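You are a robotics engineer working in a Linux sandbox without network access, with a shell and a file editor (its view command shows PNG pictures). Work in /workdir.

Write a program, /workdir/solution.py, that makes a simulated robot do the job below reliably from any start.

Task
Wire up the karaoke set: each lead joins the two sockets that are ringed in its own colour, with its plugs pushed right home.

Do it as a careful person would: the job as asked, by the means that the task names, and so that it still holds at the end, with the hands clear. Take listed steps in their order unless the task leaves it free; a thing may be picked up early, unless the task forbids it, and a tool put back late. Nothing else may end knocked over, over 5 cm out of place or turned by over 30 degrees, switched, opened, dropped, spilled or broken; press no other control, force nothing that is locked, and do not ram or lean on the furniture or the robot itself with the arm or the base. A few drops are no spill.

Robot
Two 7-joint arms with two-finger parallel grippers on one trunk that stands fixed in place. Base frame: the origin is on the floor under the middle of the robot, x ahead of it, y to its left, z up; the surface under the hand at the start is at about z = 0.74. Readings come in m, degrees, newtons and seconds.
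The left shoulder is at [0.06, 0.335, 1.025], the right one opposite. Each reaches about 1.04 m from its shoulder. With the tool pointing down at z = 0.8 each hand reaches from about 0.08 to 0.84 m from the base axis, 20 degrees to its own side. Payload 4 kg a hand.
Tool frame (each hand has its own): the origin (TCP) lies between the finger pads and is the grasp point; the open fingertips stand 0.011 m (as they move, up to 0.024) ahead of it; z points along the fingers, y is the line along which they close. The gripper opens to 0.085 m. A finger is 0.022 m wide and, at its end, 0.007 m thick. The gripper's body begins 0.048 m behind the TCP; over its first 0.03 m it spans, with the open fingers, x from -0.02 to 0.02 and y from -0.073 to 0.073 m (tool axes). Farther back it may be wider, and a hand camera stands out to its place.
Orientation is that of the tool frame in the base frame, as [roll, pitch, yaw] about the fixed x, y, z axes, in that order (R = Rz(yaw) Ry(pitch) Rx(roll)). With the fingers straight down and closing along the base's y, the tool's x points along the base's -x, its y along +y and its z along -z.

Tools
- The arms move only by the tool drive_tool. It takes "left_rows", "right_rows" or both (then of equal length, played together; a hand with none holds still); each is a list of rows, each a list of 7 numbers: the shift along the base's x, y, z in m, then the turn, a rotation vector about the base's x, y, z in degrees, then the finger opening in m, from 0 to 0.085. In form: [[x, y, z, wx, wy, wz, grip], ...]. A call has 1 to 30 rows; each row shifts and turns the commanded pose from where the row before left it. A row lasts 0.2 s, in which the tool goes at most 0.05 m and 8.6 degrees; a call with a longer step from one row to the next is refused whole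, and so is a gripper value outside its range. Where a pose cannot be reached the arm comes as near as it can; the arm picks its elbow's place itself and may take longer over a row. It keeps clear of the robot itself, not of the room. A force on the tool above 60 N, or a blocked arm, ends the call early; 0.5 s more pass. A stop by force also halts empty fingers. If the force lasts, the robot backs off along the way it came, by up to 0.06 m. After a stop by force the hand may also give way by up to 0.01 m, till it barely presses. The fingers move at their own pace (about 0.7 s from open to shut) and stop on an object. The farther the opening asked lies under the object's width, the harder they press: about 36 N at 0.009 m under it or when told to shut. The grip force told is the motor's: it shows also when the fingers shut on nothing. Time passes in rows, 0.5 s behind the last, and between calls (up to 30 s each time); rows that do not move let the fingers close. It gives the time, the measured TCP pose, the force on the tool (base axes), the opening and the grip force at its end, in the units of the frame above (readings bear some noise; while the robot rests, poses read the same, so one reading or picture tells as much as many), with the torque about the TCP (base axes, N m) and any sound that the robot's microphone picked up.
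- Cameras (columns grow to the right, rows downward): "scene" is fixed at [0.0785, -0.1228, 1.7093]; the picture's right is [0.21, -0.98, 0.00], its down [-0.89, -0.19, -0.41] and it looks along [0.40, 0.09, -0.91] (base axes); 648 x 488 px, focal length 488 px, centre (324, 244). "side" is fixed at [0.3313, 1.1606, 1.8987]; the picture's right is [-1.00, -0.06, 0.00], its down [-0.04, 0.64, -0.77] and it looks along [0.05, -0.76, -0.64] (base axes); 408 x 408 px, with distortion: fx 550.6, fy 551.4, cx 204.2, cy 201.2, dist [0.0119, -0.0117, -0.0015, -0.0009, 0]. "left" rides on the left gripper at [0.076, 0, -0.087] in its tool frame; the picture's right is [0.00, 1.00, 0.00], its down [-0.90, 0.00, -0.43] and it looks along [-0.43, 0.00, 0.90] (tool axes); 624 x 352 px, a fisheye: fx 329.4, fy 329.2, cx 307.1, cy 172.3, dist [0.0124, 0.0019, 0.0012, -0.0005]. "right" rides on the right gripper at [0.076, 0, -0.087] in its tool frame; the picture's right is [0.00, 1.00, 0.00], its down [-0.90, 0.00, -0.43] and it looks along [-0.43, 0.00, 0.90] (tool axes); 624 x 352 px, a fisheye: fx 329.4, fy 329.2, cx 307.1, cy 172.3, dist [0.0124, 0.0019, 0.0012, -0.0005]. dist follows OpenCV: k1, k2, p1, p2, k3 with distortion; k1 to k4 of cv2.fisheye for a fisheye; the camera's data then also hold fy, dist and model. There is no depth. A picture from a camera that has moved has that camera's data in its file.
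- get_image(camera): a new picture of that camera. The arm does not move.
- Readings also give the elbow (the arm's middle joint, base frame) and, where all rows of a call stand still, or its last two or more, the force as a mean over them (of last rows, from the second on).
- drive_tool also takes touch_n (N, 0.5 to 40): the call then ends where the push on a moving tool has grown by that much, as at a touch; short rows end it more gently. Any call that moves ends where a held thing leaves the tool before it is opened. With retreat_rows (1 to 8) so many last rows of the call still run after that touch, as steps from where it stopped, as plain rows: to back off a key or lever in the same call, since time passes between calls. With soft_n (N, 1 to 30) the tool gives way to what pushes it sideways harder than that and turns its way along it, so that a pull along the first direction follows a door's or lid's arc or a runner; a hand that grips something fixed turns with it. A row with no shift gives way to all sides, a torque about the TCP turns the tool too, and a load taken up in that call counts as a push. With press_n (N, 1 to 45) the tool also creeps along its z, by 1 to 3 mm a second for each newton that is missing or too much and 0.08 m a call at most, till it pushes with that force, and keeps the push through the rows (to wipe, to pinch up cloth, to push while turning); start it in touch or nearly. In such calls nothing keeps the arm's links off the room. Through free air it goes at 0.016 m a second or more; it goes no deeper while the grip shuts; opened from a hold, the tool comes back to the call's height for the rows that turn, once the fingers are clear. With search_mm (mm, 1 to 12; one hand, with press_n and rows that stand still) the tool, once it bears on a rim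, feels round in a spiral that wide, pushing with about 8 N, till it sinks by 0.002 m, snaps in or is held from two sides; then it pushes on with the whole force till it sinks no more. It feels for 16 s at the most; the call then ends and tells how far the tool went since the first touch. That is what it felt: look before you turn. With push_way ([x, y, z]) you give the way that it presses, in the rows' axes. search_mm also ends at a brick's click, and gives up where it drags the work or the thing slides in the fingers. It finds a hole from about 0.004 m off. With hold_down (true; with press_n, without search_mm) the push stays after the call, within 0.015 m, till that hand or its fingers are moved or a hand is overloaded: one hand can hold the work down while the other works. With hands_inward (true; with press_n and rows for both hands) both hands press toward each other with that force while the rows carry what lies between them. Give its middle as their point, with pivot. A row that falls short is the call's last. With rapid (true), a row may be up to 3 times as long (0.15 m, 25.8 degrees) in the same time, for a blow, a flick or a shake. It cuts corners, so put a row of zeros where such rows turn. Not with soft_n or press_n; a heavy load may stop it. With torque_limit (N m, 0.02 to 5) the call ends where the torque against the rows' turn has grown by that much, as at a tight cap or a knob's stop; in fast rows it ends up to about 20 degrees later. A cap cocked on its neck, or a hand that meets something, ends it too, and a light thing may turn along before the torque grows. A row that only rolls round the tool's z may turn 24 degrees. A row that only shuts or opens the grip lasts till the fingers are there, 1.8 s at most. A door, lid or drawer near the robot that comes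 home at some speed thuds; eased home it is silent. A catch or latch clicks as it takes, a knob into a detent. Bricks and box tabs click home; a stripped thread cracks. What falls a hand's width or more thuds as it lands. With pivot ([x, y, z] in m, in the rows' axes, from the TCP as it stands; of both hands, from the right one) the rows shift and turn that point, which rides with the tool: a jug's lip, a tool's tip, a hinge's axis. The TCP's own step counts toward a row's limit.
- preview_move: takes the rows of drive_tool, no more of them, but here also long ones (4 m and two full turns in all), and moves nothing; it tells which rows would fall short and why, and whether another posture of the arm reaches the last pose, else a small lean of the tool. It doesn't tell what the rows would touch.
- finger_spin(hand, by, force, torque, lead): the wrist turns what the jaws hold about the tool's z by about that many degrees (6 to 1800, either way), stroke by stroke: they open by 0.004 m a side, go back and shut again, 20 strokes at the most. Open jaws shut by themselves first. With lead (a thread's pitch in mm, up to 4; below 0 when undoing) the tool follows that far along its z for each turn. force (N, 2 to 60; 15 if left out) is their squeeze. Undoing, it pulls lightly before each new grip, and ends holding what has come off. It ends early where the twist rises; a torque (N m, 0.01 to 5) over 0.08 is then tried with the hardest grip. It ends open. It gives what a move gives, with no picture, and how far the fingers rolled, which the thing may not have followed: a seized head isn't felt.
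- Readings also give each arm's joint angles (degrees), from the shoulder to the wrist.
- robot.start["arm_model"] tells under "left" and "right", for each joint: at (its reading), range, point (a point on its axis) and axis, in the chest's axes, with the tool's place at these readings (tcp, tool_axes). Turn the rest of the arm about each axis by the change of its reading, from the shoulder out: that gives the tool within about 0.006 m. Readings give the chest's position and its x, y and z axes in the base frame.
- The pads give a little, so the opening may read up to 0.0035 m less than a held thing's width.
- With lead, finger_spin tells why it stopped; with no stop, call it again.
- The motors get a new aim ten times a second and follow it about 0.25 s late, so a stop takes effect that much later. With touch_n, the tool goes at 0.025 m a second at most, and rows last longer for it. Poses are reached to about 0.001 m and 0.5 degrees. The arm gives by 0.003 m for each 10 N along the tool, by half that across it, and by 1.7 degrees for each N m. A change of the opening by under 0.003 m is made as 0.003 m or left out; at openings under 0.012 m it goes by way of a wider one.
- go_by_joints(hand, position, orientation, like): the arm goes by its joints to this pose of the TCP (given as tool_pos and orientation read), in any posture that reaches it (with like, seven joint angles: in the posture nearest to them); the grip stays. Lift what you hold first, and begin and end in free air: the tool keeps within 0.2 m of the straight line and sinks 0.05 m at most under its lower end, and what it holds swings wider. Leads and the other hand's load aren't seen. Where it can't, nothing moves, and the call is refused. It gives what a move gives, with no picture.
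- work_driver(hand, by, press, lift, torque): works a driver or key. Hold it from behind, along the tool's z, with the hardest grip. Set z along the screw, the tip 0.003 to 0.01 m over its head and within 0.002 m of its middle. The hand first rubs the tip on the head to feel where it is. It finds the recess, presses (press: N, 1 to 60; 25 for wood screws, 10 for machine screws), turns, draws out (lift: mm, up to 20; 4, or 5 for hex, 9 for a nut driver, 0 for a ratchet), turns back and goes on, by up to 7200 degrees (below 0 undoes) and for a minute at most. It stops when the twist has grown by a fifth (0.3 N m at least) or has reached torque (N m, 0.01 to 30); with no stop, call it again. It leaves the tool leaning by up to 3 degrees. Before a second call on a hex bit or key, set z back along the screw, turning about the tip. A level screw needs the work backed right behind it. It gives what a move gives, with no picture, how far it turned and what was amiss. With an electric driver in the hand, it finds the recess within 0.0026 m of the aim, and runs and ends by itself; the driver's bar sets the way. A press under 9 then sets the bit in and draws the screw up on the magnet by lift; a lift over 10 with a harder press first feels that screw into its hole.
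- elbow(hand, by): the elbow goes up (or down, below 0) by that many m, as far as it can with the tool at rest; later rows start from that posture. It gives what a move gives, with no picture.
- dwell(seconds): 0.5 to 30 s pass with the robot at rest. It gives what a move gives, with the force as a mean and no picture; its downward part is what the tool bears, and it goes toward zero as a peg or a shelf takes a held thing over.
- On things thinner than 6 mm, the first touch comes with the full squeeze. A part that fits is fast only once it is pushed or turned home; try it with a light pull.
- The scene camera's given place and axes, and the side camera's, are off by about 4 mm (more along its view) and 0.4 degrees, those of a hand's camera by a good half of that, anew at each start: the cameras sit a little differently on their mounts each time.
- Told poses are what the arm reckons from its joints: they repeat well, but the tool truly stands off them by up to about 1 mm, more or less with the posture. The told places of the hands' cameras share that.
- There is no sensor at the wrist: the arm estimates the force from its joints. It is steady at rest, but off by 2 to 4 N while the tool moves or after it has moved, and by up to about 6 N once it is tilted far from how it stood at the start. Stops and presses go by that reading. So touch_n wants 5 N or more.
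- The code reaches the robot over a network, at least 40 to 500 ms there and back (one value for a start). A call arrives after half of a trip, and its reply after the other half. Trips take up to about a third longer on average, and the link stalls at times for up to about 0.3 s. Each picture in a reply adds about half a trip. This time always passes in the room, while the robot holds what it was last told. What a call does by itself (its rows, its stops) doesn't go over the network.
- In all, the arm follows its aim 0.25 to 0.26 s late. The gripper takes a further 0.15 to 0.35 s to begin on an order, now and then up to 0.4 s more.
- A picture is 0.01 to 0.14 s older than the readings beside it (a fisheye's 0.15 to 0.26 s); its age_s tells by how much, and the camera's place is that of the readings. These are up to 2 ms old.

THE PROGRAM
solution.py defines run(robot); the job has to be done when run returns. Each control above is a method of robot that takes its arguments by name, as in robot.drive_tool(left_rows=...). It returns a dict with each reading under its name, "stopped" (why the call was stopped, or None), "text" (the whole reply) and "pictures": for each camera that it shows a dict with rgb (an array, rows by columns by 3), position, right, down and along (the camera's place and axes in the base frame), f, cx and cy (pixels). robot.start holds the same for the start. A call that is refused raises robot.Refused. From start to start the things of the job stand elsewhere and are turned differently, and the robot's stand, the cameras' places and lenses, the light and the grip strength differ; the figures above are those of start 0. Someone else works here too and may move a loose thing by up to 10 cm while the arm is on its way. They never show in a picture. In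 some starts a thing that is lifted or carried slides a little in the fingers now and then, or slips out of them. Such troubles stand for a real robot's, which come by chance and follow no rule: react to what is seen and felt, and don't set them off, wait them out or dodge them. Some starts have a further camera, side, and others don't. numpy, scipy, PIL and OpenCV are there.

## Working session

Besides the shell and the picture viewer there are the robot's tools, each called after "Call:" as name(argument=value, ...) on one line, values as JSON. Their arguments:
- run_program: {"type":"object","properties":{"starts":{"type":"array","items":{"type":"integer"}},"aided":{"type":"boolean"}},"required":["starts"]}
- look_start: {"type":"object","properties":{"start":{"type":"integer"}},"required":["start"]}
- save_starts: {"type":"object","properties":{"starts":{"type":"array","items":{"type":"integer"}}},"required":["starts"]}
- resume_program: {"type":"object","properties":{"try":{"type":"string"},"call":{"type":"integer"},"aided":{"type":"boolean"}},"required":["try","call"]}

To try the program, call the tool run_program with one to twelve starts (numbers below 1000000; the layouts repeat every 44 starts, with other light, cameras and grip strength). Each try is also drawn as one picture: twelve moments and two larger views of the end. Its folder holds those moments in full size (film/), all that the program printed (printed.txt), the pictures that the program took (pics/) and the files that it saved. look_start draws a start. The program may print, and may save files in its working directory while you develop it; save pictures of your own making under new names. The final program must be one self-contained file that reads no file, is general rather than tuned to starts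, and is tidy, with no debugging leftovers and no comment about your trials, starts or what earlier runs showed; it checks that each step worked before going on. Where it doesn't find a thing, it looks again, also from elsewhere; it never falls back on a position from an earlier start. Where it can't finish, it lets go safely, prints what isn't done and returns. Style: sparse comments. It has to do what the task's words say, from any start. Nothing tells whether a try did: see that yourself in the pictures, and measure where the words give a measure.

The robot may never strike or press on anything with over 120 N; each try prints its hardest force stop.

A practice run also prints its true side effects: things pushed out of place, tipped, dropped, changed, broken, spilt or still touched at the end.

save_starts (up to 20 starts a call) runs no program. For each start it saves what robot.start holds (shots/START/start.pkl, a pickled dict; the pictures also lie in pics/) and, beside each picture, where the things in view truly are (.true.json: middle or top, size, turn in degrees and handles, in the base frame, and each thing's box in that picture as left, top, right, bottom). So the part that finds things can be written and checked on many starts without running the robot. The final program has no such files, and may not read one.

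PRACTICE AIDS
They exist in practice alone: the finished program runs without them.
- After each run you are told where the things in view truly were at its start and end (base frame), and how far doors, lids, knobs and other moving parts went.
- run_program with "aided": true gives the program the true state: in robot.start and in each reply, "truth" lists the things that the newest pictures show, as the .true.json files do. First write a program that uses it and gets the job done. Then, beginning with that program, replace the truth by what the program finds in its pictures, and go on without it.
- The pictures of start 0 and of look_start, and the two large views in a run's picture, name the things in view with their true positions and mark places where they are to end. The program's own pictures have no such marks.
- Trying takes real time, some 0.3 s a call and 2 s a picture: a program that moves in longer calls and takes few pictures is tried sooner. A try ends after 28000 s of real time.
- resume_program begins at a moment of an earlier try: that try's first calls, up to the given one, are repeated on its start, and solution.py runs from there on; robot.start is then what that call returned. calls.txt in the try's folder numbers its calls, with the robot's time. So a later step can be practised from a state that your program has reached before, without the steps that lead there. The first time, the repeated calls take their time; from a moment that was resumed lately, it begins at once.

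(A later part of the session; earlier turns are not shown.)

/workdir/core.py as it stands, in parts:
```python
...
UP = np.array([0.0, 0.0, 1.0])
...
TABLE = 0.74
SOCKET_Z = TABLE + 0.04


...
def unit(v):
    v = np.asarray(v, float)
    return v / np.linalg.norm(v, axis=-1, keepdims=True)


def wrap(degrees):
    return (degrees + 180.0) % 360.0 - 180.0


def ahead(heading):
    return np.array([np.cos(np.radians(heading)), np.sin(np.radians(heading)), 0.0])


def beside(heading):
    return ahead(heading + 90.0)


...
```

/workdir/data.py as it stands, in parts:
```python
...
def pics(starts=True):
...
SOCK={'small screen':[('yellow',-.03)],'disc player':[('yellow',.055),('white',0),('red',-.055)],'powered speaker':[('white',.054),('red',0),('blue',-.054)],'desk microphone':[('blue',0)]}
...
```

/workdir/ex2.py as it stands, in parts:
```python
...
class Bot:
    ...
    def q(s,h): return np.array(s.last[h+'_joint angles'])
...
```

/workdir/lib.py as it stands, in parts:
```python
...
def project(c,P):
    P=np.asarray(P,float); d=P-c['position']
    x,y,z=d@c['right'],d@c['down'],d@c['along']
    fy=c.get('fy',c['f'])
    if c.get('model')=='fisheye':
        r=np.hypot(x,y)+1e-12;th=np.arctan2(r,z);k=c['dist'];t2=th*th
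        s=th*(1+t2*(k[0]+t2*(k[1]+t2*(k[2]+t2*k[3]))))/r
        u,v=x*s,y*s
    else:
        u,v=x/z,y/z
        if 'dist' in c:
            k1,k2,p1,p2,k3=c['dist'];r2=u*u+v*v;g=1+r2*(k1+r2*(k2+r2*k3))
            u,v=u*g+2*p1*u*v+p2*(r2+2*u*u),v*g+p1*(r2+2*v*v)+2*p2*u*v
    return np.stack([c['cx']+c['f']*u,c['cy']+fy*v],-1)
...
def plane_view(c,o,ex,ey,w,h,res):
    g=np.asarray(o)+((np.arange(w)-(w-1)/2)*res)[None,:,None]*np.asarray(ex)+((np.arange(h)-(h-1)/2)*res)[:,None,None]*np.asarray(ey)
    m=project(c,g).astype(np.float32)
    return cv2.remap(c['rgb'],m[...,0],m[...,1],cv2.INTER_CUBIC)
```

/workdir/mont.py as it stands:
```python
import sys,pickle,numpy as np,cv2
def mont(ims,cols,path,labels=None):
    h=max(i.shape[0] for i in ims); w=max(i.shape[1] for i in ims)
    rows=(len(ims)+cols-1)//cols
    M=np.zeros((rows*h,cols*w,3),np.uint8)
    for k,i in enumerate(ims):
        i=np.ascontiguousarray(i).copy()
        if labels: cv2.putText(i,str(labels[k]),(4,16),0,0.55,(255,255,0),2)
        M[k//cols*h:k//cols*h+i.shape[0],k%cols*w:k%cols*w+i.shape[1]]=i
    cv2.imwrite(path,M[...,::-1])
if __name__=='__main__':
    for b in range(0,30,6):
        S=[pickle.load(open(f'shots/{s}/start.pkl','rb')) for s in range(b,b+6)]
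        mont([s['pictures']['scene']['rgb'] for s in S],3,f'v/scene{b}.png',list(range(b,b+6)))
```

```bash
cd /workdir; python - <<'E'
s=open('src/a_geom.py').read()
s=s.replace('''SOCKET_Z = TABLE + 0.04
''','''SOCKET_Z = TABLE + 0.042
COLOURS = ("yellow", "white", "red", "blue")
PIN = {"yellow": 0.010, "white": 0.010, "red": 0.010, "blue": 0.030}
RADIUS = {"yellow": 0.0065, "white": 0.0065, "red": 0.0065, "blue": 0.0075}
BODY = 0.028
DEPTH = 0.15
''')
open('src/a_geom.py','w').write(s)
E
cat > src/c_see.py <<'E'


# ---------------------------------------------------------------- seeing

RING_TINTS = unit([[1.0, 0.95, -0.1], [1.0, 1.05, 1.0], [0.75, -0.3, -0.5], [-0.35, 0.45, 1.0]])


def grid(*axes):
    return np.stack(np.meshgrid(*axes, indexing="ij"), -1).reshape(-1, len(axes))


def span(half, step):
    return np.arange(-round(half / step), round(half / step) + 1) * step


def lookup(image, columns, rows, outside):
    shape = columns.shape
    pad = -columns.size % 1024
    u, v = (np.pad(c.ravel(), (0, pad)).reshape(-1, 1024).astype(np.float32) for c in (columns, rows))
    out = cv2.remap(image, u, v, cv2.INTER_LINEAR, borderValue=(outside,) * 4)
    return out.reshape((-1,) + image.shape[2:])[:columns.size].reshape(shape + image.shape[2:])


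def peaks(score, size, least, most):
    spots = np.argwhere((score == ndimage.maximum_filter(score, size)) & (score > least))
    return sorted(map(tuple, spots), key=lambda s: -score[s])[:most]


class View:
    """A picture of a hand's fisheye camera, in log colours."""

    def __init__(self, picture):
        self.eye = np.array(picture["position"], float)
        self.axes = np.array([picture[k] for k in ("right", "down", "along")], float)
        self.lens = picture
        self.image = np.log(cv2.GaussianBlur(picture["rgb"].astype(np.float32), (0, 0), 0.6) + 8)

    def at(self, points):
        """The colour at each point; very dark where the picture does not show it."""
        x, y, z = np.moveaxis(((points - self.eye) @ self.axes.T).astype(np.float32), -1, 0)
        r = np.hypot(x, y) + 1e-9
        angle = np.arctan2(r, z)
        scale = angle * np.polyval(np.r_[self.lens["dist"][::-1], 1.0], angle ** 2) / r
        return lookup(self.image, self.lens["cx"] + self.lens["f"] * scale * x,
                      self.lens["cy"] + self.lens["fy"] * scale * y, 0.0)

    def onto(self, point, z):
        """Where the point seems to lie on the level z."""
        return self.eye + (point - self.eye) * (z - self.eye[2]) / (point[2] - self.eye[2])

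    def ring_fit(self, places, heading, n):
        """How much like a socket's ring each place is, and the ring's tint against its panel."""
        angles = (np.arange(n) + 0.5) * 2 * np.pi / n
        circle = np.outer(np.cos(angles), beside(heading)) + np.outer(np.sin(angles), UP)
        seen = self.at(places[:, None] + np.r_[0.0075 * circle, 0.0145 * circle, np.zeros((1, 3))])
        panel = np.median(seen[:, n:2 * n], 1)
        tint = seen[:, :n].mean(1) - panel
        level = np.einsum("nkc,nc->nk", seen - panel[:, None], unit(tint + 1e-6))
        ring, rim = level[:, :n], level[:, n:2 * n]
        score = ring.mean(1) - ring.std(1) - rim.mean(1) - 0.5 * rim.std(1) + 0.5 * (ring.mean(1) - level[:, -1])
        grey = (np.abs(panel[:, 0] - panel[:, 2]) < 0.45) & (seen.min((1, 2)) > 1.5)
        return np.where(grey, score, 0.0), tint

    def rings(self, low, high):
        """Rings at socket height between two corners: (score, colour, place), best first."""
        xs, ys = np.arange(low[0], high[0], 0.0015), np.arange(low[1], high[1], 0.003)
        places = grid(xs, ys, [SOCKET_Z])
        inside = (self.at(places)[:, 0] > 1.5) & (places[:, 0] > self.eye[0] + 0.01)
        score = np.zeros(len(places))
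        if inside.any():
            score[inside] = self.ring_fit(places[inside], 0.0, 8)[0]
        found = []
        for i, j in peaks(score.reshape(len(xs), len(ys)), (15, 9), 0.25, 30):
            near = np.array([xs[i], ys[j], SOCKET_Z]) + grid(span(0.004, 0.0004), span(0.004, 0.0004), [0])
            fit, tint = max((self.ring_fit(near, h, 16) for h in (-25, 0, 25)), key=lambda f: f[0].max())
            weight = np.maximum(fit - 0.8 * fit.max(), 0)
            match = RING_TINTS @ unit(tint[fit.argmax()] + 1e-6)
            if fit.max() > 0.45 and match.max() > 0.8:
                found.append((float(fit.max()), COLOURS[match.argmax()], weight @ near / weight.sum()))
        return sorted(found, key=lambda f: -f[0])

    def foot_heading(self, socket, left, right, guess=0.0, doubt=45.0):
        """A device's heading from the line where its panel meets the table, and that line's contrast."""
        t = np.linspace(right + 0.005, left - 0.005, 40)[:, None]
        for half, step in ((doubt, 1.5), (2.0, 0.2)):
            tries = grid(guess + span(half, step), span(0.008, 0.0005))
            a = np.c_[np.cos(np.radians(tries[:, 0])), np.sin(np.radians(tries[:, 0])), 0 * tries[:, 0]][:, None]
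            line = np.r_[socket[:2], TABLE] + a * tries[:, 1, None, None] + np.cross(UP, a) * t
            before, behind = self.at(line - 0.0015 * a), self.at(line + 0.0015 * a)
            rise = np.where((behind[..., 0] > 1.5) & (before[..., 0] > 1.5), (before - behind) @ [0.7, 0.6, -1.0], 0)
            score = np.sqrt(np.clip(rise, 0, 0.5) + 0.02).mean(1)
            guess = float(tries[score.argmax(), 0])
        weight = np.maximum(score - score.max() + 0.01, 0)
        return float(weight @ tries[:, 0] / weight.sum()), float(score.max())


def patch(back, front, near, far, step=0.001):
    """Points of a strip on both sides of a plug's axis, measured from the front of its body."""
    return np.r_[grid(np.arange(back, front + 1e-6, step), np.arange(near, far + 1e-6, step)),
                 grid(np.arange(back, front + 1e-6, step), -np.arange(near, far + 1e-6, step))]


class Plug:
    """A plug seen from above: the front of its body and the way its pin points."""

    def __init__(self, colour, front, heading, score):
        self.colour, self.front, self.heading, self.score = colour, front, heading, score
        self.middle = front - BODY / 2 * ahead(heading)


class Plan:
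    """A level of a view, seen from above: how strongly each lead's colour stands out from the table."""

    def __init__(self, view, low, high, z, step=0.001):
        self.view, self.low, self.z, self.step = view, np.array(low[:2]), z, step
        xs, ys = np.arange(low[0], high[0], step), np.arange(low[1], high[1], step)
        seen = view.at(grid(xs, ys, [z])).reshape(len(xs), len(ys), 3)
        self.shown = seen[..., 0] > 1.5
        warmth, green = (seen[..., 0] + seen[..., 1]) / 2 - seen[..., 2], seen[..., 1] - seen[..., 0]
        wood = (warmth > 0.15) & (np.abs(green) < 0.3) & (seen[..., 1] > 3.5)
        table = np.median(seen[wood], 0) if wood.any() else np.full(3, 4.4)
        for blur, slack in ((0.03, 2.0), (0.012, 1.2)):
            d = seen - table
            wood = ((np.abs(d[..., 1]) < 0.3 * slack) & (np.abs(d[..., 0] - d[..., 1]) < 0.15 * slack)
                    & (np.abs(d[..., 2] - d[..., 1]) < 0.17 * slack)).astype(np.float32)
            size = (int(blur / step) * 2 + 1,) * 2
            share, total = (cv2.blur(cv2.blur(m, size), size) for m in (wood, d * wood[..., None]))
            table = table + total / (share[..., None] + 0.02)
        r, g, b = np.moveaxis((seen - table).astype(np.float32), -1, 0)
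        warm = (r + g) / 2
        maps = (np.minimum(warm / 0.5, (warm - b) / 0.45), np.minimum(np.minimum(r + 0.15, g) / 0.5, (b - warm + 0.2) / 0.35),
                (r - g) / 0.6, np.minimum((b - r) / 1.3, (0.3 - r) / 0.6))
        self.maps = {colour: np.clip(m, 0, 1) * self.shown for colour, m in zip(COLOURS, maps)}
        self.maps["wood"] = wood

    def read(self, name, poses, points):
        """The map at the points of each pose (x, y, heading)."""
        poses = np.atleast_2d(poses)
        c, s = np.cos(np.radians(poses[:, 2:])), np.sin(np.radians(poses[:, 2:]))
        x = poses[:, :1] + c * points[:, 0] - s * points[:, 1]
        y = poses[:, 1:2] + s * points[:, 0] + c * points[:, 1]
        return lookup(self.maps[name], (y - self.low[1]) / self.step, (x - self.low[0]) / self.step, 0.0)

    def plug_fit(self, colour, poses):
        r, pin = RADIUS[colour], PIN[colour]
        parts = ((1.0, patch(-BODY + 0.001, -0.001, 0.001, r - 0.001, 0.002)),
                 (-0.8, patch(-BODY + 0.001, -0.001, r + 0.0015, r + 0.004, 0.002)),
                 (0.15, patch(-0.004, -0.001, 0.004, r - 0.001)),
                 (-0.3, patch(0.001, 0.005, 0.004, r)),
                 (-0.2, patch(-BODY - 0.01, -BODY - 0.002, 0.0055, r + 0.001)),
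                 (0.25, patch(-BODY - 0.018, -BODY - 0.002, 0.0005, 0.0015)),
                 (-0.25, patch(pin + 0.003, pin + 0.012, 0.0005, 0.002)))
        return sum(weight * self.read(colour, poses, points).mean(1) for weight, points in parts) / 1.4

    def plugs(self, colour):
        """The plugs of that colour, best first."""
        blob = cv2.GaussianBlur(self.maps[colour], (0, 0), 0.004 / self.step)
        blob -= 0.7 * cv2.GaussianBlur(self.maps[colour], (0, 0), 0.015 / self.step)
        found = []
        for spot in peaks(blob, int(0.02 / self.step), 0.25, 10):
            pose = np.r_[self.low + self.step * np.array(spot), 0.0]
            for steps in (grid(BODY / 2 + span(0.009, 0.003), [0.0], span(175, 7)),
                          grid(span(0.004, 0.001), span(0.002, 0.001), span(8, 2)),
                          grid(span(0.0012, 0.0003), span(0.0009, 0.0003), span(2, 0.5))):
                h = np.radians(pose[2] + steps[:, 2])
                pivot = steps[:, 0] + (0 if steps[:, 0].min() > 0 else BODY / 2)
                origin = pose[:2] - (0 if steps[:, 0].min() > 0 else BODY / 2) * ahead(pose[2])[:2]
                poses = np.c_[origin[0] + pivot * np.cos(h) - steps[:, 1] * np.sin(h),
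                              origin[1] + pivot * np.sin(h) + steps[:, 1] * np.cos(h), np.degrees(h)]
                fit = self.plug_fit(colour, poses)
                pose = poses[fit.argmax()]
            plug = Plug(colour, np.r_[pose[:2], self.z], wrap(pose[2]), float(fit.max()))
            plug.wood = float(self.read("wood", pose, patch(-0.04, 0.01, 0.012, 0.02, 0.004)).mean())
            found.append(plug)
        found.sort(key=lambda p: -p.score)
        return [p for k, p in enumerate(found)
                if p.score > 0.3 and all(np.linalg.norm(p.middle - q.middle) > 0.011 for q in found[:k])]
E
cat src/a_geom.py src/b_arm.py src/c_see.py > core.py
cat > tv.py <<'E'
from core import *
import data,time,sys
from lib import project
np.set_printoptions(precision=1,suppress=True,linewidth=170)
W={'small screen':.075,'disc player':.095,'powered speaker':.0825,'desk microphone':.04}
good=[];bad=[];miss=[];E=[];H=[]
t0=time.time();P=data.pics()
for n,c,T in P:
    v=View(c);R=v.rings((.42,-.6),(.8,.4));TR=data.rings(T)
    for sc,col,p in R:
        m=[t for t in TR if np.linalg.norm(t[1]-p)<.012]
        if m and m[0][0]==col:
            good.append(sc);E.append((p-m[0][1])[:2]*1000)
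            o=[o for cc,o in data.SOCK[m[0][3]] if cc==col][0];w=W[m[0][3]]
            h,s=v.foot_heading(p,w-o,-w-o)
            H.append((n,m[0][3],h-m[0][2],s))
        elif len(TR)==8 or m: bad.append((n,col,round(sc,2),p.round(3).tolist(),m[0][0] if m else ''))
    for t in TR:
        uv=project(c,t[1])
        if n[0]!='s' and 15<uv[0]<610 and 12<uv[1]<205 and not any(np.linalg.norm(t[1]-p)<.012 for _,_,p in R):miss.append((n,t[0],t[3][-4:],uv.round().tolist()))
print('t/pic',(time.time()-t0)/len(P));print('good',len(good),np.percentile(good,[0,2,10,50,90]).round(2).tolist());print('err',np.mean(E,0),np.std(E,0),np.abs(E).max(0))
print('bad',len(bad),sorted(bad,key=lambda b:-b[2])[:20]);print('miss',len(miss),miss[:20])
for d in W:
    for lo,hi in((0,.3),(.3,.38),(.38,.45),(.45,1)):
        e=np.array([abs(h[2]) for h in H if h[1]==d and lo<=h[3]<hi and h[0][0]!='s'])
        if len(e):print(d,lo,len(e),np.percentile(e,[50,90,100]))
E
python tv.py
```

```text
t/pic 0.25795161117941645
good 413 [0.5, 0.56, 0.73, 1.93, 3.03]
err [-0.4 -0.5] [2.5 2.9] [8.4 9.4]
bad 516 [('25_right_top', 'white', 2.93, [0.64, 0.16, 0.782], 'yellow'), ('s29_left', 'white', 2.74, [0.657, 0.156, 0.782], 'yellow'), ('8_right_front', 'white', 2.67, [0.711, -0.294, 0.782], 'blue'), ('10_right_front', 'white', 2.59, [0.708, -0.298, 0.782], 'blue'), ('s25_right', 'white', 2.49, [0.648, -0.245, 0.782], 'blue'), ('s27_right', 'white', 2.3, [0.656, -0.247, 0.782], 'blue'), ('s12_left', 'white', 2.28, [0.659, 0.158, 0.782], 'yellow'), ('25_right_top', 'white', 2.24, [0.658, -0.248, 0.782], 'blue'), ('12_right_front', 'white', 2.22, [0.638, -0.338, 0.782], 'blue'), ('s17_right', 'white', 2.19, [0.659, -0.249, 0.782], 'blue'), ('s21_left', 'white', 2.16, [0.646, 0.064, 0.782], 'yellow'), ('s25_right',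 'white', 2.15, [0.623, -0.34, 0.782], 'blue'), ('12_right_obl', 'yellow', 2.13, [0.66, -0.196, 0.782], 'red'), ('25_right_obl', 'yellow', 2.12, [0.658, -0.194, 0.782], 'red'), ('s28_right', 'white', 2.11, [0.71, -0.247, 0.782], 'blue'), ('s9_right', 'white', 2.1, [0.658, -0.249, 0.782], 'blue'), ('12_right_front', 'yellow', 2.05, [0.66, -0.197, 0.782], 'red'), ('s13_right', 'white', 2.05, [0.599, -0.3, 0.782], 'blue'), ('25_right_front', 'yellow', 2.04, [0.657, -0.196, 0.782], 'red'), ('s10_right', 'white', 2.03, [0.709, -0.295, 0.782], 'blue')]
miss 10 [('10_left_obl', 'blue', 'hone', [515.0, 69.0]), ('10_left_yellow', 'white', 'aker', [122.0, 14.0]), ('12_left_yellow', 'white', 'ayer', [240.0, 13.0]), ('13_left_white', 'red', 'ayer', [64.0, 12.0]), ('26_left_front', 'red', 'aker', [610.0, 180.0]), ('26_left_yellow', 'yellow', 'ayer', [271.0, 15.0]), ('8_left_top', 'blue', 'hone', [547.0, 25.0]), ('8_left_obl', 'blue', 'hone', [526.0, 81.0]), ('8_right_top', 'blue', 'hone', [461.0, 150.0]), ('8_right_red', 'red', 'ayer', [552.0, 13.0])]
small screen 0 4 [42.5 45.4 46.6]
small screen 0.38 2 [1.1 1.1 1.1]
small screen 0.45 19 [0.1 0.5 0.5]
disc player 0.38 1 [0.1 0.1 0.1]
disc player 0.45 152 [0.1 0.5 0.6]
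powered speaker 0.38 10 [0.4 1.2 1.3]
powered speaker 0.45 38 [0.3 0.8 0.8]
desk microphone 0.45 5 [ 0.9 11.2 17.3]
```

```bash
cd /workdir; cat > st.py <<'E'
from core import *
import data
from lib import project
np.set_printoptions(precision=2,suppress=True,linewidth=170)
S={}
for n,c,T in data.pics():
    v=View(c)
    for col,p,h,name in data.rings(T):
        uv=project(c,p)
        if not(15<uv[0]<610 and 12<uv[1]<205):continue
        near=p+grid(span(.008,.0005),span(.008,.0005),[0]);f,t=v.ring_fit(near,h,16);k=f.argmax()
        a=(np.arange(16)+.5)*np.pi/8;ci=np.outer(np.cos(a),beside(h))+np.outer(np.sin(a),UP)
        r=v.at(near[k]+.0075*ci).mean(0);o=np.median(v.at(near[k]+.0145*ci),0);ho=v.at(near[k][None])[0]
        S.setdefault(col,[]).append([f[k],r[0]-r[1],r[2]-r[1],r.max(),o[0]-o[1],o[2]-o[1],o[1],ho.max()-r.max(),(r-o).max()])
for k,v in S.items():
    print(k,len(v));print(np.percentile(v,[1,5,50,95,99],axis=0))
E
python st.py
```

```text
yellow 88
[[ 0.36  0.01 -1.7   4.44 -0.15 -0.46  3.6  -1.89  0.42]
 [ 0.73  0.01 -1.46  4.72 -0.12 -0.42  3.72 -1.74  0.63]
 [ 1.57  0.08 -0.91  5.14 -0.04 -0.18  4.21 -0.59  0.93]
 [ 2.77  0.12 -0.71  5.41  0.05  0.06  4.6  -0.13  1.36]
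 [ 2.96  0.14 -0.61  5.45  0.07  0.09  4.67  0.08  1.45]]
white 116
[[ 0.36 -0.14 -0.1   4.08 -0.18 -0.23  3.48 -2.16  0.03]
 [ 1.55 -0.12 -0.07  4.88 -0.16 -0.21  3.62 -1.99  0.86]
 [ 2.4  -0.06 -0.02  5.22 -0.07 -0.04  4.11 -0.78  1.11]
 [ 3.91 -0.02  0.04  5.49 -0.01  0.08  4.52 -0.3   1.65]
 [ 4.39 -0.01  0.05  5.55  0.02  0.1   4.58 -0.01  1.69]]
red 106
[[ 0.02  0.54 -0.24  4.41 -0.16 -0.25  3.44 -1.74  0.42]
 [ 0.42  0.63 -0.23  4.6  -0.12 -0.22  3.56 -1.26  0.55]
 [ 0.84  0.81 -0.14  4.92  0.04 -0.03  4.1  -0.42  0.78]
 [ 1.66  1.09 -0.05  5.13  0.25  0.07  4.39 -0.1   1.23]
 [ 1.99  1.28 -0.    5.16  0.28  0.09  4.45  0.21  1.4 ]]
blue 72
[[ 0.39 -0.75  0.3   4.45 -0.26 -0.14  3.47 -1.62  0.47]
 [ 0.62 -0.66  0.36  4.68 -0.23 -0.1   3.54 -1.4   0.59]
 [ 1.37 -0.47  0.51  5.   -0.14  0.13  3.87 -0.42  1.08]
 [ 2.53 -0.29  0.61  5.32 -0.05  0.24  4.14 -0.06  1.55]
 [ 2.72 -0.24  0.65  5.36 -0.04  0.26  4.21 -0.01  1.61]]
```

```bash
cd /workdir; python - <<'E'
s=open('src/c_see.py').read()
s=s.replace('''RING_TINTS = unit([[1.0, 0.95, -0.1], [1.0, 1.05, 1.0], [0.75, -0.3, -0.5], [-0.35, 0.45, 1.0]])
''','''# Red and blue against green, in log colours, for each of COLOURS.
RING_TINTS = np.array([[0.08, -0.9], [-0.06, -0.02], [0.8, -0.14], [-0.47, 0.5]])
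''')
s=s.replace('''"""How much like a socket's ring each place is, and the ring's tint against its panel."""''','''"""How much like a socket's ring each place is, and the ring's colour."""''')
s=s.replace('''        grey = (np.abs(panel[:, 0] - panel[:, 2]) < 0.45) & (seen.min((1, 2)) > 1.5)
        return np.where(grey, score, 0.0), tint
''','''        likely = (np.abs(panel[:, 0] - panel[:, 2]) < 0.5) & (seen.min((1, 2)) > 1.5) & (tint.max(1) > 0.3)
        return np.where(likely, score / (np.linalg.norm(tint, axis=1) + 0.4), 0.0), panel + tint
''')
s=s.replace('''(15, 9), 0.25, 30)''','''(15, 9), 0.3, 24)''')
s=s.replace('''            fit, tint = max(''','''            fit, tints = max(''')
s=s.replace('''            match = RING_TINTS @ unit(tint[fit.argmax()] + 1e-6)
            if fit.max() > 0.45 and match.max() > 0.8:
                found.append((float(fit.max()), COLOURS[match.argmax()], weight @ near / weight.sum()))
''','''            r, g, b = tints[fit.argmax()]
            off = np.linalg.norm(RING_TINTS - [r - g, max(b - g, -1.0)], axis=1)
            if fit.max() > 0.45 and off.min() < 0.5 and max(r, g, b) > 4.2:
                found.append((float(fit.max()), COLOURS[off.argmin()], weight @ near / weight.sum()))
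''')
open('src/c_see.py','w').write(s)
E
cat src/a_geom.py src/b_arm.py src/c_see.py > core.py; sed -i "s/print('bad',len(bad),/print('bad',len(bad),np.percentile([b[2] for b in bad],[50,90,99]).round(2).tolist(),/" tv.py; python tv.py
```

```text
t/pic 0.24089835861981926
good 697 [0.47, 0.54, 0.63, 0.88, 1.18]
err [-0.6  0. ] [2.5 3.2] [ 8.4 11.8]
bad 69 [0.5, 0.63, 0.76] [('s13_left', 'blue', 0.87, [0.6, -0.384, 0.782], ''), ('s7_right', 'white', 0.71, [0.626, -0.341, 0.782], ''), ('s25_right', 'white', 0.69, [0.655, 0.186, 0.782], ''), ('s13_left', 'blue', 0.68, [0.599, -0.289, 0.782], ''), ('s25_left', 'blue', 0.67, [0.62, -0.333, 0.782], ''), ('s25_right', 'white', 0.66, [0.641, -0.349, 0.782], ''), ('12_left_top', 'white', 0.65, [0.675, 0.17, 0.782], ''), ('s13_right', 'white', 0.63, [0.619, -0.401, 0.782], ''), ('s25_left', 'blue', 0.63, [0.645, -0.239, 0.782], ''), ('13_right_top', 'white', 0.62, [0.619, -0.405, 0.782], ''), ('25_right_top', 'white', 0.6, [0.648, 0.2, 0.782], ''), ('25_right_obl', 'white', 0.6, [0.649, 0.224, 0.782], ''), ('8_left_front', 'white', 0.59, [0.729, 0.121, 0.782], ''), ('s5_right', 'white', 0.59, [0.72, -0.353, 0.782], ''), ('13_left_front', 'white', 0.57, [0.619, 0.123, 0.782], ''), ('13_left_white', 'blue', 0.54, [0.464, -0.055, 0.782], ''), ('26_left_top', 'white', 0.54, [0.674, 0.165, 0.782], ''), ('20_left_top', 'white', 0.53, [0.757, 0.093, 0.782], ''), ('8_left_obl', 'white', 0.53, [0.73, 0.126, 0.782], ''), ('12_left_front', 'white', 0.52, [0.676, 0.173, 0.782], '')]
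miss 11 [('10_left_yellow', 'white', 'aker', [122.0, 14.0]), ('12_left_yellow', 'white', 'ayer', [240.0, 13.0]), ('13_left_obl', 'blue', 'hone', [506.0, 61.0]), ('13_left_white', 'red', 'ayer', [64.0, 12.0]), ('2_left_top', 'yellow', 'reen', [195.0, 102.0]), ('2_left_front', 'yellow', 'reen', [267.0, 185.0]), ('25_left_front', 'yellow', 'reen', [253.0, 203.0]), ('26_left_yellow', 'yellow', 'ayer', [271.0, 15.0]), ('8_left_top', 'blue', 'hone', [547.0, 25.0]), ('8_left_obl', 'blue', 'hone', [526.0, 81.0]), ('8_right_red', 'red', 'ayer', [552.0, 13.0])]
small screen 0 4 [42.3 42.5 42.5]
small screen 0.3 6 [ 8.1 17.9 18.7]
small screen 0.38 4 [ 1.1 12.1 16.8]
small screen 0.45 20 [ 0.1  0.6 23.7]
disc player 0.38 1 [0.1 0.1 0.1]
disc player 0.45 152 [0.1 0.5 0.6]
powered speaker 0.38 21 [0.5 1.2 1.4]
powered speaker 0.45 95 [ 0.4  0.9 30.8]
desk microphone 0.45 22 [ 1.5 11.2 17.3]
```

```bash
cd /workdir; python - <<'E'
s=open('src/c_see.py').read()
s=s.replace("score[inside] = self.ring_fit(places[inside], 0.0, 8)[0]","score[inside] = np.max([self.ring_fit(places[inside], h, 8)[0] for h in (-25, 0, 25)], 0)")
open('src/c_see.py','w').write(s)
E
cat src/a_geom.py src/b_arm.py src/c_see.py > core.py
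cat > st.py <<'E'
from core import *
import data
from lib import project,plane_view
from mont import mont
W={'small screen':.075,'disc player':.095,'powered speaker':.0825,'desk microphone':.04}
I=[];N=[]
for n,c,T in data.pics(False):
    v=View(c)
    for col,p,h,name in data.rings(T):
        if name not in('desk microphone','small screen'):continue
        uv=project(c,p)
        if not(15<uv[0]<610 and 12<uv[1]<215) or np.linalg.norm(p-v.eye)>.42:continue
        o=data.SOCK[name][0][1];w=W[name]
        hh,s=v.foot_heading(p,w-o,-w-o)
        I.append(plane_view(c,np.r_[p[:2],.74]+[.02,-o,0],[0,-1,0],[-1,0,0],260,200,.0008));N.append(f'{n} {h:.0f} {hh:.1f} {s:.2f}')
print(len(I));mont([np.clip(i*1.5,0,255).astype(np.uint8) for i in I[:42]],7,'v/a.png',N)
E
python st.py
```

```text
31
```

View /workdir/v/a.png

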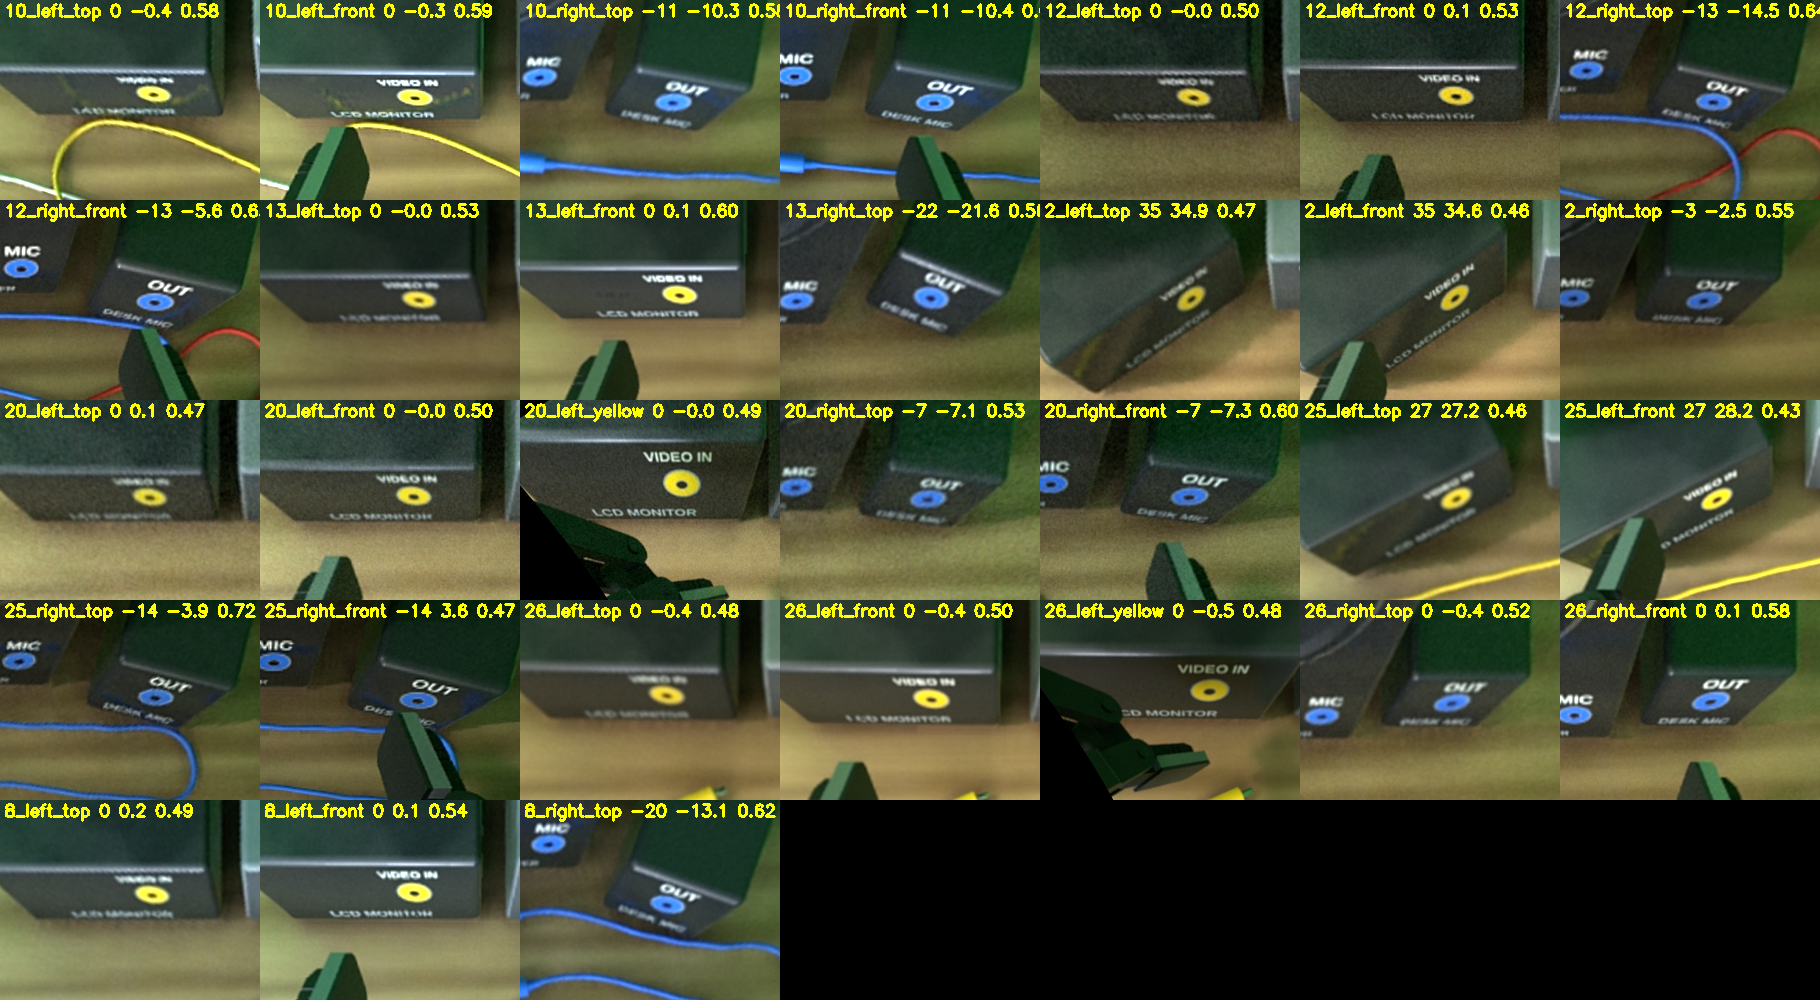

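```bash
cd /workdir; python - <<'E'
s=open('src/c_see.py').read()
a=s.index('    def foot_heading');b=s.index('def patch(')
s=s[:a]+'''    def panel_heading(self, socket, left, right):
        """The heading at which the top edge and the lettering of a low panel come out level."""
        points = grid(np.linspace(right + 0.005, left - 0.005, 48), np.arange(0.011, 0.046, 0.0007))
        best = 0.0
        for half, step in ((45.0, 1.0), (1.6, 0.2)):
            tries = best + span(half, step)
            seen = self.at(np.array([socket + points @ [beside(h), UP] for h in tries]))
            rise = np.diff(seen.mean(-1).reshape(len(tries), 48, -1), axis=2)
            score = (np.clip(rise, -0.15, 0.15).mean(1) ** 2).sum(1)
            best = tries[score.argmax()]
        weight = np.maximum(score - 0.95 * score.max(), 0)
        return float(weight @ tries / weight.sum())


'''+s[b:]
open('src/c_see.py','w').write(s)
E
cat src/a_geom.py src/b_arm.py src/c_see.py > core.py
cat > st.py <<'E'
from core import *
import data
from lib import project,plane_view
W={'small screen':.075,'disc player':.095,'powered speaker':.0825,'desk microphone':.04}
O={}
for n,c,T in data.pics():
    v=View(c)
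    for col,p,h,name in data.rings(T):
        if name not in('desk microphone','small screen'):continue
        uv=project(c,p)
        if not(25<uv[0]<600 and 25<uv[1]<215) or np.linalg.norm(p-v.eye)>.52:continue
        R=v.rings(p-.02,p+.02)
        if not R: print(n,name,'none');continue
        o=data.SOCK[name][0][1];w=W[name]
        hh=v.panel_heading(R[0][2],w-o,-w-o)
        O.setdefault(name,[]).append(f'{n}:{h:.0f}:{hh-h:+.1f}')
for k in O:print(k,' '.join(O[k]))
E
python st.py
```

```text
small screen 10_left_top:0:-0.7 10_left_front:0:-0.8 10_right_obl:0:+0.1 12_left_top:0:-0.1 12_left_front:0:-0.1 12_right_obl:0:-0.3 13_left_top:0:+0.2 13_left_front:0:-0.0 2_left_top:35:-0.5 2_left_front:35:-0.7 20_left_top:0:-0.3 20_left_front:0:-0.3 20_left_yellow:0:-0.0 20_right_obl:0:-0.4 25_left_top:27:+0.8 25_left_front:27:+0.3 25_right_obl:27:+0.2 26_left_top:0:-0.8 26_left_front:0:-0.9 26_left_yellow:0:-0.3 26_right_obl:0:-0.8 8_left_top:0:-0.1 8_left_front:0:-0.3 8_right_obl:0:-0.2 s0_left:0:+0.0 s1_left:3:+0.8 s2_left:35:-0.6 s3_left:7:+0.1 s4_left:1:+0.3 s6_left:5:-0.4 s16_left:0:+0.3 s19_left:0:+0.6 s21_left:3:+0.4 s22_left:0:+0.0 s27_left:4:+0.2
desk microphone 10_left_obl:-11:+4.0 10_right_top:-11:+1.1 10_right_front:-11:+1.0 12_left_obl:-13:+3.0 12_right_top:-13:+0.7 12_right_front:-13:+0.7 13_left_obl:-22:+13.9 13_right_top:-22:+0.5 2_right_top:-3:+1.0 20_left_obl:-7:+7.9 20_right_top:-7:+0.4 20_right_front:-7:-0.1 25_left_obl:-14:+7.0 25_right_top:-14:+0.5 25_right_front:-14:+0.4 26_left_obl:0:+3.9 26_right_top:0:+1.0 26_right_front:0:+0.4 8_left_obl:-20:+7.0 8_right_top:-20:+0.9 s0_right:0:+0.7 s1_right:0:+1.9 s2_right:-3:+2.0 s3_right:0:+1.4 s4_right:-19:-0.1 s7_right:-22:-1.2 s9_right:-4:+0.9 s11_right:2:-19.5 s12_right:-13:+0.5 s14_right:-6:+0.6 s22_right:-7:+0.8
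```

```bash
cd /workdir; cat > tp.py <<'E'
from core import *
import data,time,sys
from lib import project
np.set_printoptions(precision=2,suppress=True,linewidth=170)
good=[];bad=[];miss=[];E=[]
t0=time.time();P=data.pics(False)
for n,c,T in P:
    v=View(c);TP=data.plugs(T);fx=max(t['centre'][0] for t in T if t['name'] in data.SOCK)-.075
    pl=Plan(v,(max(.2,v.eye[0]-.3),v.eye[1]-.4),(fx+.01,v.eye[1]+.4),.7468)
    for col in COLOURS:
        F=pl.plugs(col)
        for p in F:
            m=[t for t in TP if t[0]==col and np.linalg.norm(t[1]-.014*ahead(t[2])-p.middle)<.012]
            if m:
                good.append((p.score,p.wood));d=p.front-m[0][1];E.append((n,col,d@ahead(m[0][2])*1000,d@beside(m[0][2])*1000,wrap(p.heading-m[0][2]),p.score,np.linalg.norm(p.front-v.eye)))
            elif len(TP)==8: bad.append((n,col,round(p.score,2),round(p.wood,2),p.front[:2].round(2).tolist()))
        for t in TP:
            uv=project(c,t[1])
            if t[0]==col and 25<uv[0]<600 and 25<uv[1]<200 and not any(np.linalg.norm(t[1]-.014*ahead(t[2])-p.middle)<.012 for p in F):miss.append((n,col,uv.round().tolist(),round(float(np.linalg.norm(t[1]-v.eye)),2)))
print('t/pic',(time.time()-t0)/len(P));print('good',len(good),np.percentile(good,[0,2,10,50,90],axis=0).T)
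A=np.array([e[2:] for e in E]);ok=np.abs(A[:,2])<15
for lo,hi in((0,.25),(.25,.42),(.42,1)):
    k=ok&(A[:,4]>lo)&(A[:,4]<hi);print('err',lo,k.sum(),A[k,:3].mean(0),A[k,:3].std(0),np.abs(A[k,:3]).max(0))
print('flip',[(e[0],e[1],round(e[4]),round(e[5],2),round(e[6],2)) for e in E if abs(e[4])>=15])
print('bad',len(bad),sorted(bad,key=lambda b:-b[2])[:20]);print('miss',len(miss),miss[:20])
E
python tp.py
```

```text
t/pic 0.28284627815772745
good 321 [[0.3  0.43 0.63 0.77 0.92]
 [0.22 0.47 0.68 0.96 1.  ]]
err 0 64 [1.23 0.16 0.23] [2.24 2.17 2.59] [9.56 5.5  9.5 ]
err 0.25 189 [-0.32 -0.42 -0.7 ] [3.74 2.43 2.52] [11.22  9.24  9.5 ]
err 0.42 43 [ 0.05 -1.32 -1.16] [3.74 1.89 1.58] [7.56 5.19 7.5 ]
flip [('10_left_front', 'blue', 178, 0.57, np.float64(0.45)), ('12_left_white', 'blue', 178, 0.74, np.float64(0.27)), ('12_right_front', 'yellow', 170, 0.63, np.float64(0.4)), ('12_right_front', 'yellow', 176, 0.52, np.float64(0.41)), ('13_right_top', 'red', -176, 0.42, np.float64(0.39)), ('13_right_blue', 'yellow', 170, 0.49, np.float64(0.27)), ('13_right_red', 'yellow', 170, 0.67, np.float64(0.29)), ('2_left_top', 'white', 180, 0.94, np.float64(0.36)), ('2_left_top', 'white', 178, 0.79, np.float64(0.38)), ('2_left_yellow', 'white', 180, 0.89, np.float64(0.22)), ('2_left_yellow', 'white', 174, 0.64, np.float64(0.27)), ('2_right_top', 'white', -180, 0.84, np.float64(0.44)), ('2_right_top', 'white', 176, 0.66, np.float64(0.45)), ('20_left_obl', 'red', 180, 0.74, np.float64(0.28)), ('20_left_white', 'yellow', -177, 0.54, np.float64(0.22)), ('25_left_white', 'blue', -180, 0.75, np.float64(0.29)), ('26_left_front', 'blue', 172, 0.63, np.float64(0.38)), ('26_left_white', 'blue', 173, 0.68, np.float64(0.28)), ('26_right_obl', 'red', -178, 0.64, np.float64(0.31)), ('26_right_front',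 'blue', -165, 0.55, np.float64(0.27)), ('8_left_obl', 'blue', -178, 0.67, np.float64(0.4)), ('8_left_front', 'blue', 176, 0.7, np.float64(0.44)), ('8_left_front', 'blue', -176, 0.68, np.float64(0.43)), ('8_right_front', 'yellow', 174, 0.65, np.float64(0.4)), ('8_right_front', 'white', 176, 0.47, np.float64(0.4))]
bad 945 [('2_left_yellow', 'white', 0.9, 0.5, [0.26, -0.03]), ('2_left_yellow', 'white', 0.81, 0.27, [0.26, -0.16]), ('25_left_front', 'yellow', 0.77, 0.82, [0.55, 0.03]), ('25_left_front', 'yellow', 0.73, 0.87, [0.61, 0.04]), ('12_left_yellow', 'white', 0.69, 0.46, [0.35, -0.22]), ('8_left_obl', 'blue', 0.69, 1.0, [0.68, -0.28]), ('26_left_front', 'white', 0.68, 0.38, [0.67, -0.2]), ('8_right_top', 'white', 0.68, 0.5, [0.4, -0.26]), ('20_left_front', 'blue', 0.67, 0.8, [0.55, -0.21]), ('26_right_front', 'white', 0.67, 0.74, [0.54, -0.01]), ('12_left_obl', 'blue', 0.66, 0.42, [0.64, -0.33]), ('12_left_yellow', 'white', 0.66, 0.5, [0.36, -0.06]), ('12_left_top', 'blue', 0.64, 0.43, [0.64, -0.32]), ('10_left_top', 'blue', 0.63, 0.82, [0.65, -0.37]), ('10_left_obl', 'blue', 0.63, 0.83, [0.65, -0.38]), ('13_left_top', 'red', 0.63, 0.87, [0.39, -0.11]), ('25_left_obl', 'white', 0.63, 0.12, [0.33, -0.17]), ('25_left_obl', 'red', 0.63, 0.82, [0.41, -0.13]), ('26_left_obl', 'blue', 0.63, 0.81, [0.56, -0.33]), ('8_left_obl', 'blue', 0.63, 0.84, [0.61, -0.38])]
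miss 2 [('13_right_top', 'blue', [172.0, 128.0], 0.41), ('20_left_yellow', 'yellow', [389.0, 197.0], 0.19)]
```

```bash
cd /workdir; cat > tpv.py <<'E'
from core import *
import data,sys
from mont import mont
I=[];N=[]
for n,c,T in data.pics(False):
    if n not in sys.argv[1:]:continue
    v=View(c);fx=max(t['centre'][0] for t in T if t['name'] in data.SOCK)-.075
    lo=(v.eye[0]-.2,v.eye[1]-.3);hi=(v.eye[0]+.2,v.eye[1]+.3)
    pl=Plan(v,lo,hi,.7468)
    xs,ys=np.arange(lo[0],hi[0],.001),np.arange(lo[1],hi[1],.001)
    im=np.clip((np.exp(v.at(grid(xs,ys,[.7468])))-8).reshape(len(xs),len(ys),3)*1.3,0,255).astype(np.uint8)
    m=pl.maps;mm=np.stack([m['red']+m['yellow']+m['white'],m['yellow']+m['white'],m['blue']+m['white']],-1)+.2*m['wood'][...,None]
    mm=np.clip(mm*255,0,255).astype(np.uint8)
    for col in COLOURS:
        for p in pl.plugs(col):
            f=lambda q:tuple(int(x) for x in ((q[:2]-lo)/.001)[::-1])
            cv2.arrowedLine(im,f(p.front-.028*ahead(p.heading)),f(p.front),(255,0,255),1);cv2.putText(im,f'{col[0]}{p.score*100:.0f}',f(p.front),0,.4,(0,255,255),1)
    I+=[im,mm];N+=[n,'']
mont([I[k] for k in list(range(0,len(I),2))+list(range(1,len(I),2))],len(I)//2,'v/a.png',N[::2]+N[1::2])
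E
python tpv.py 2_left_yellow 25_left_front 8_right_top
```

```text
(no output)
```

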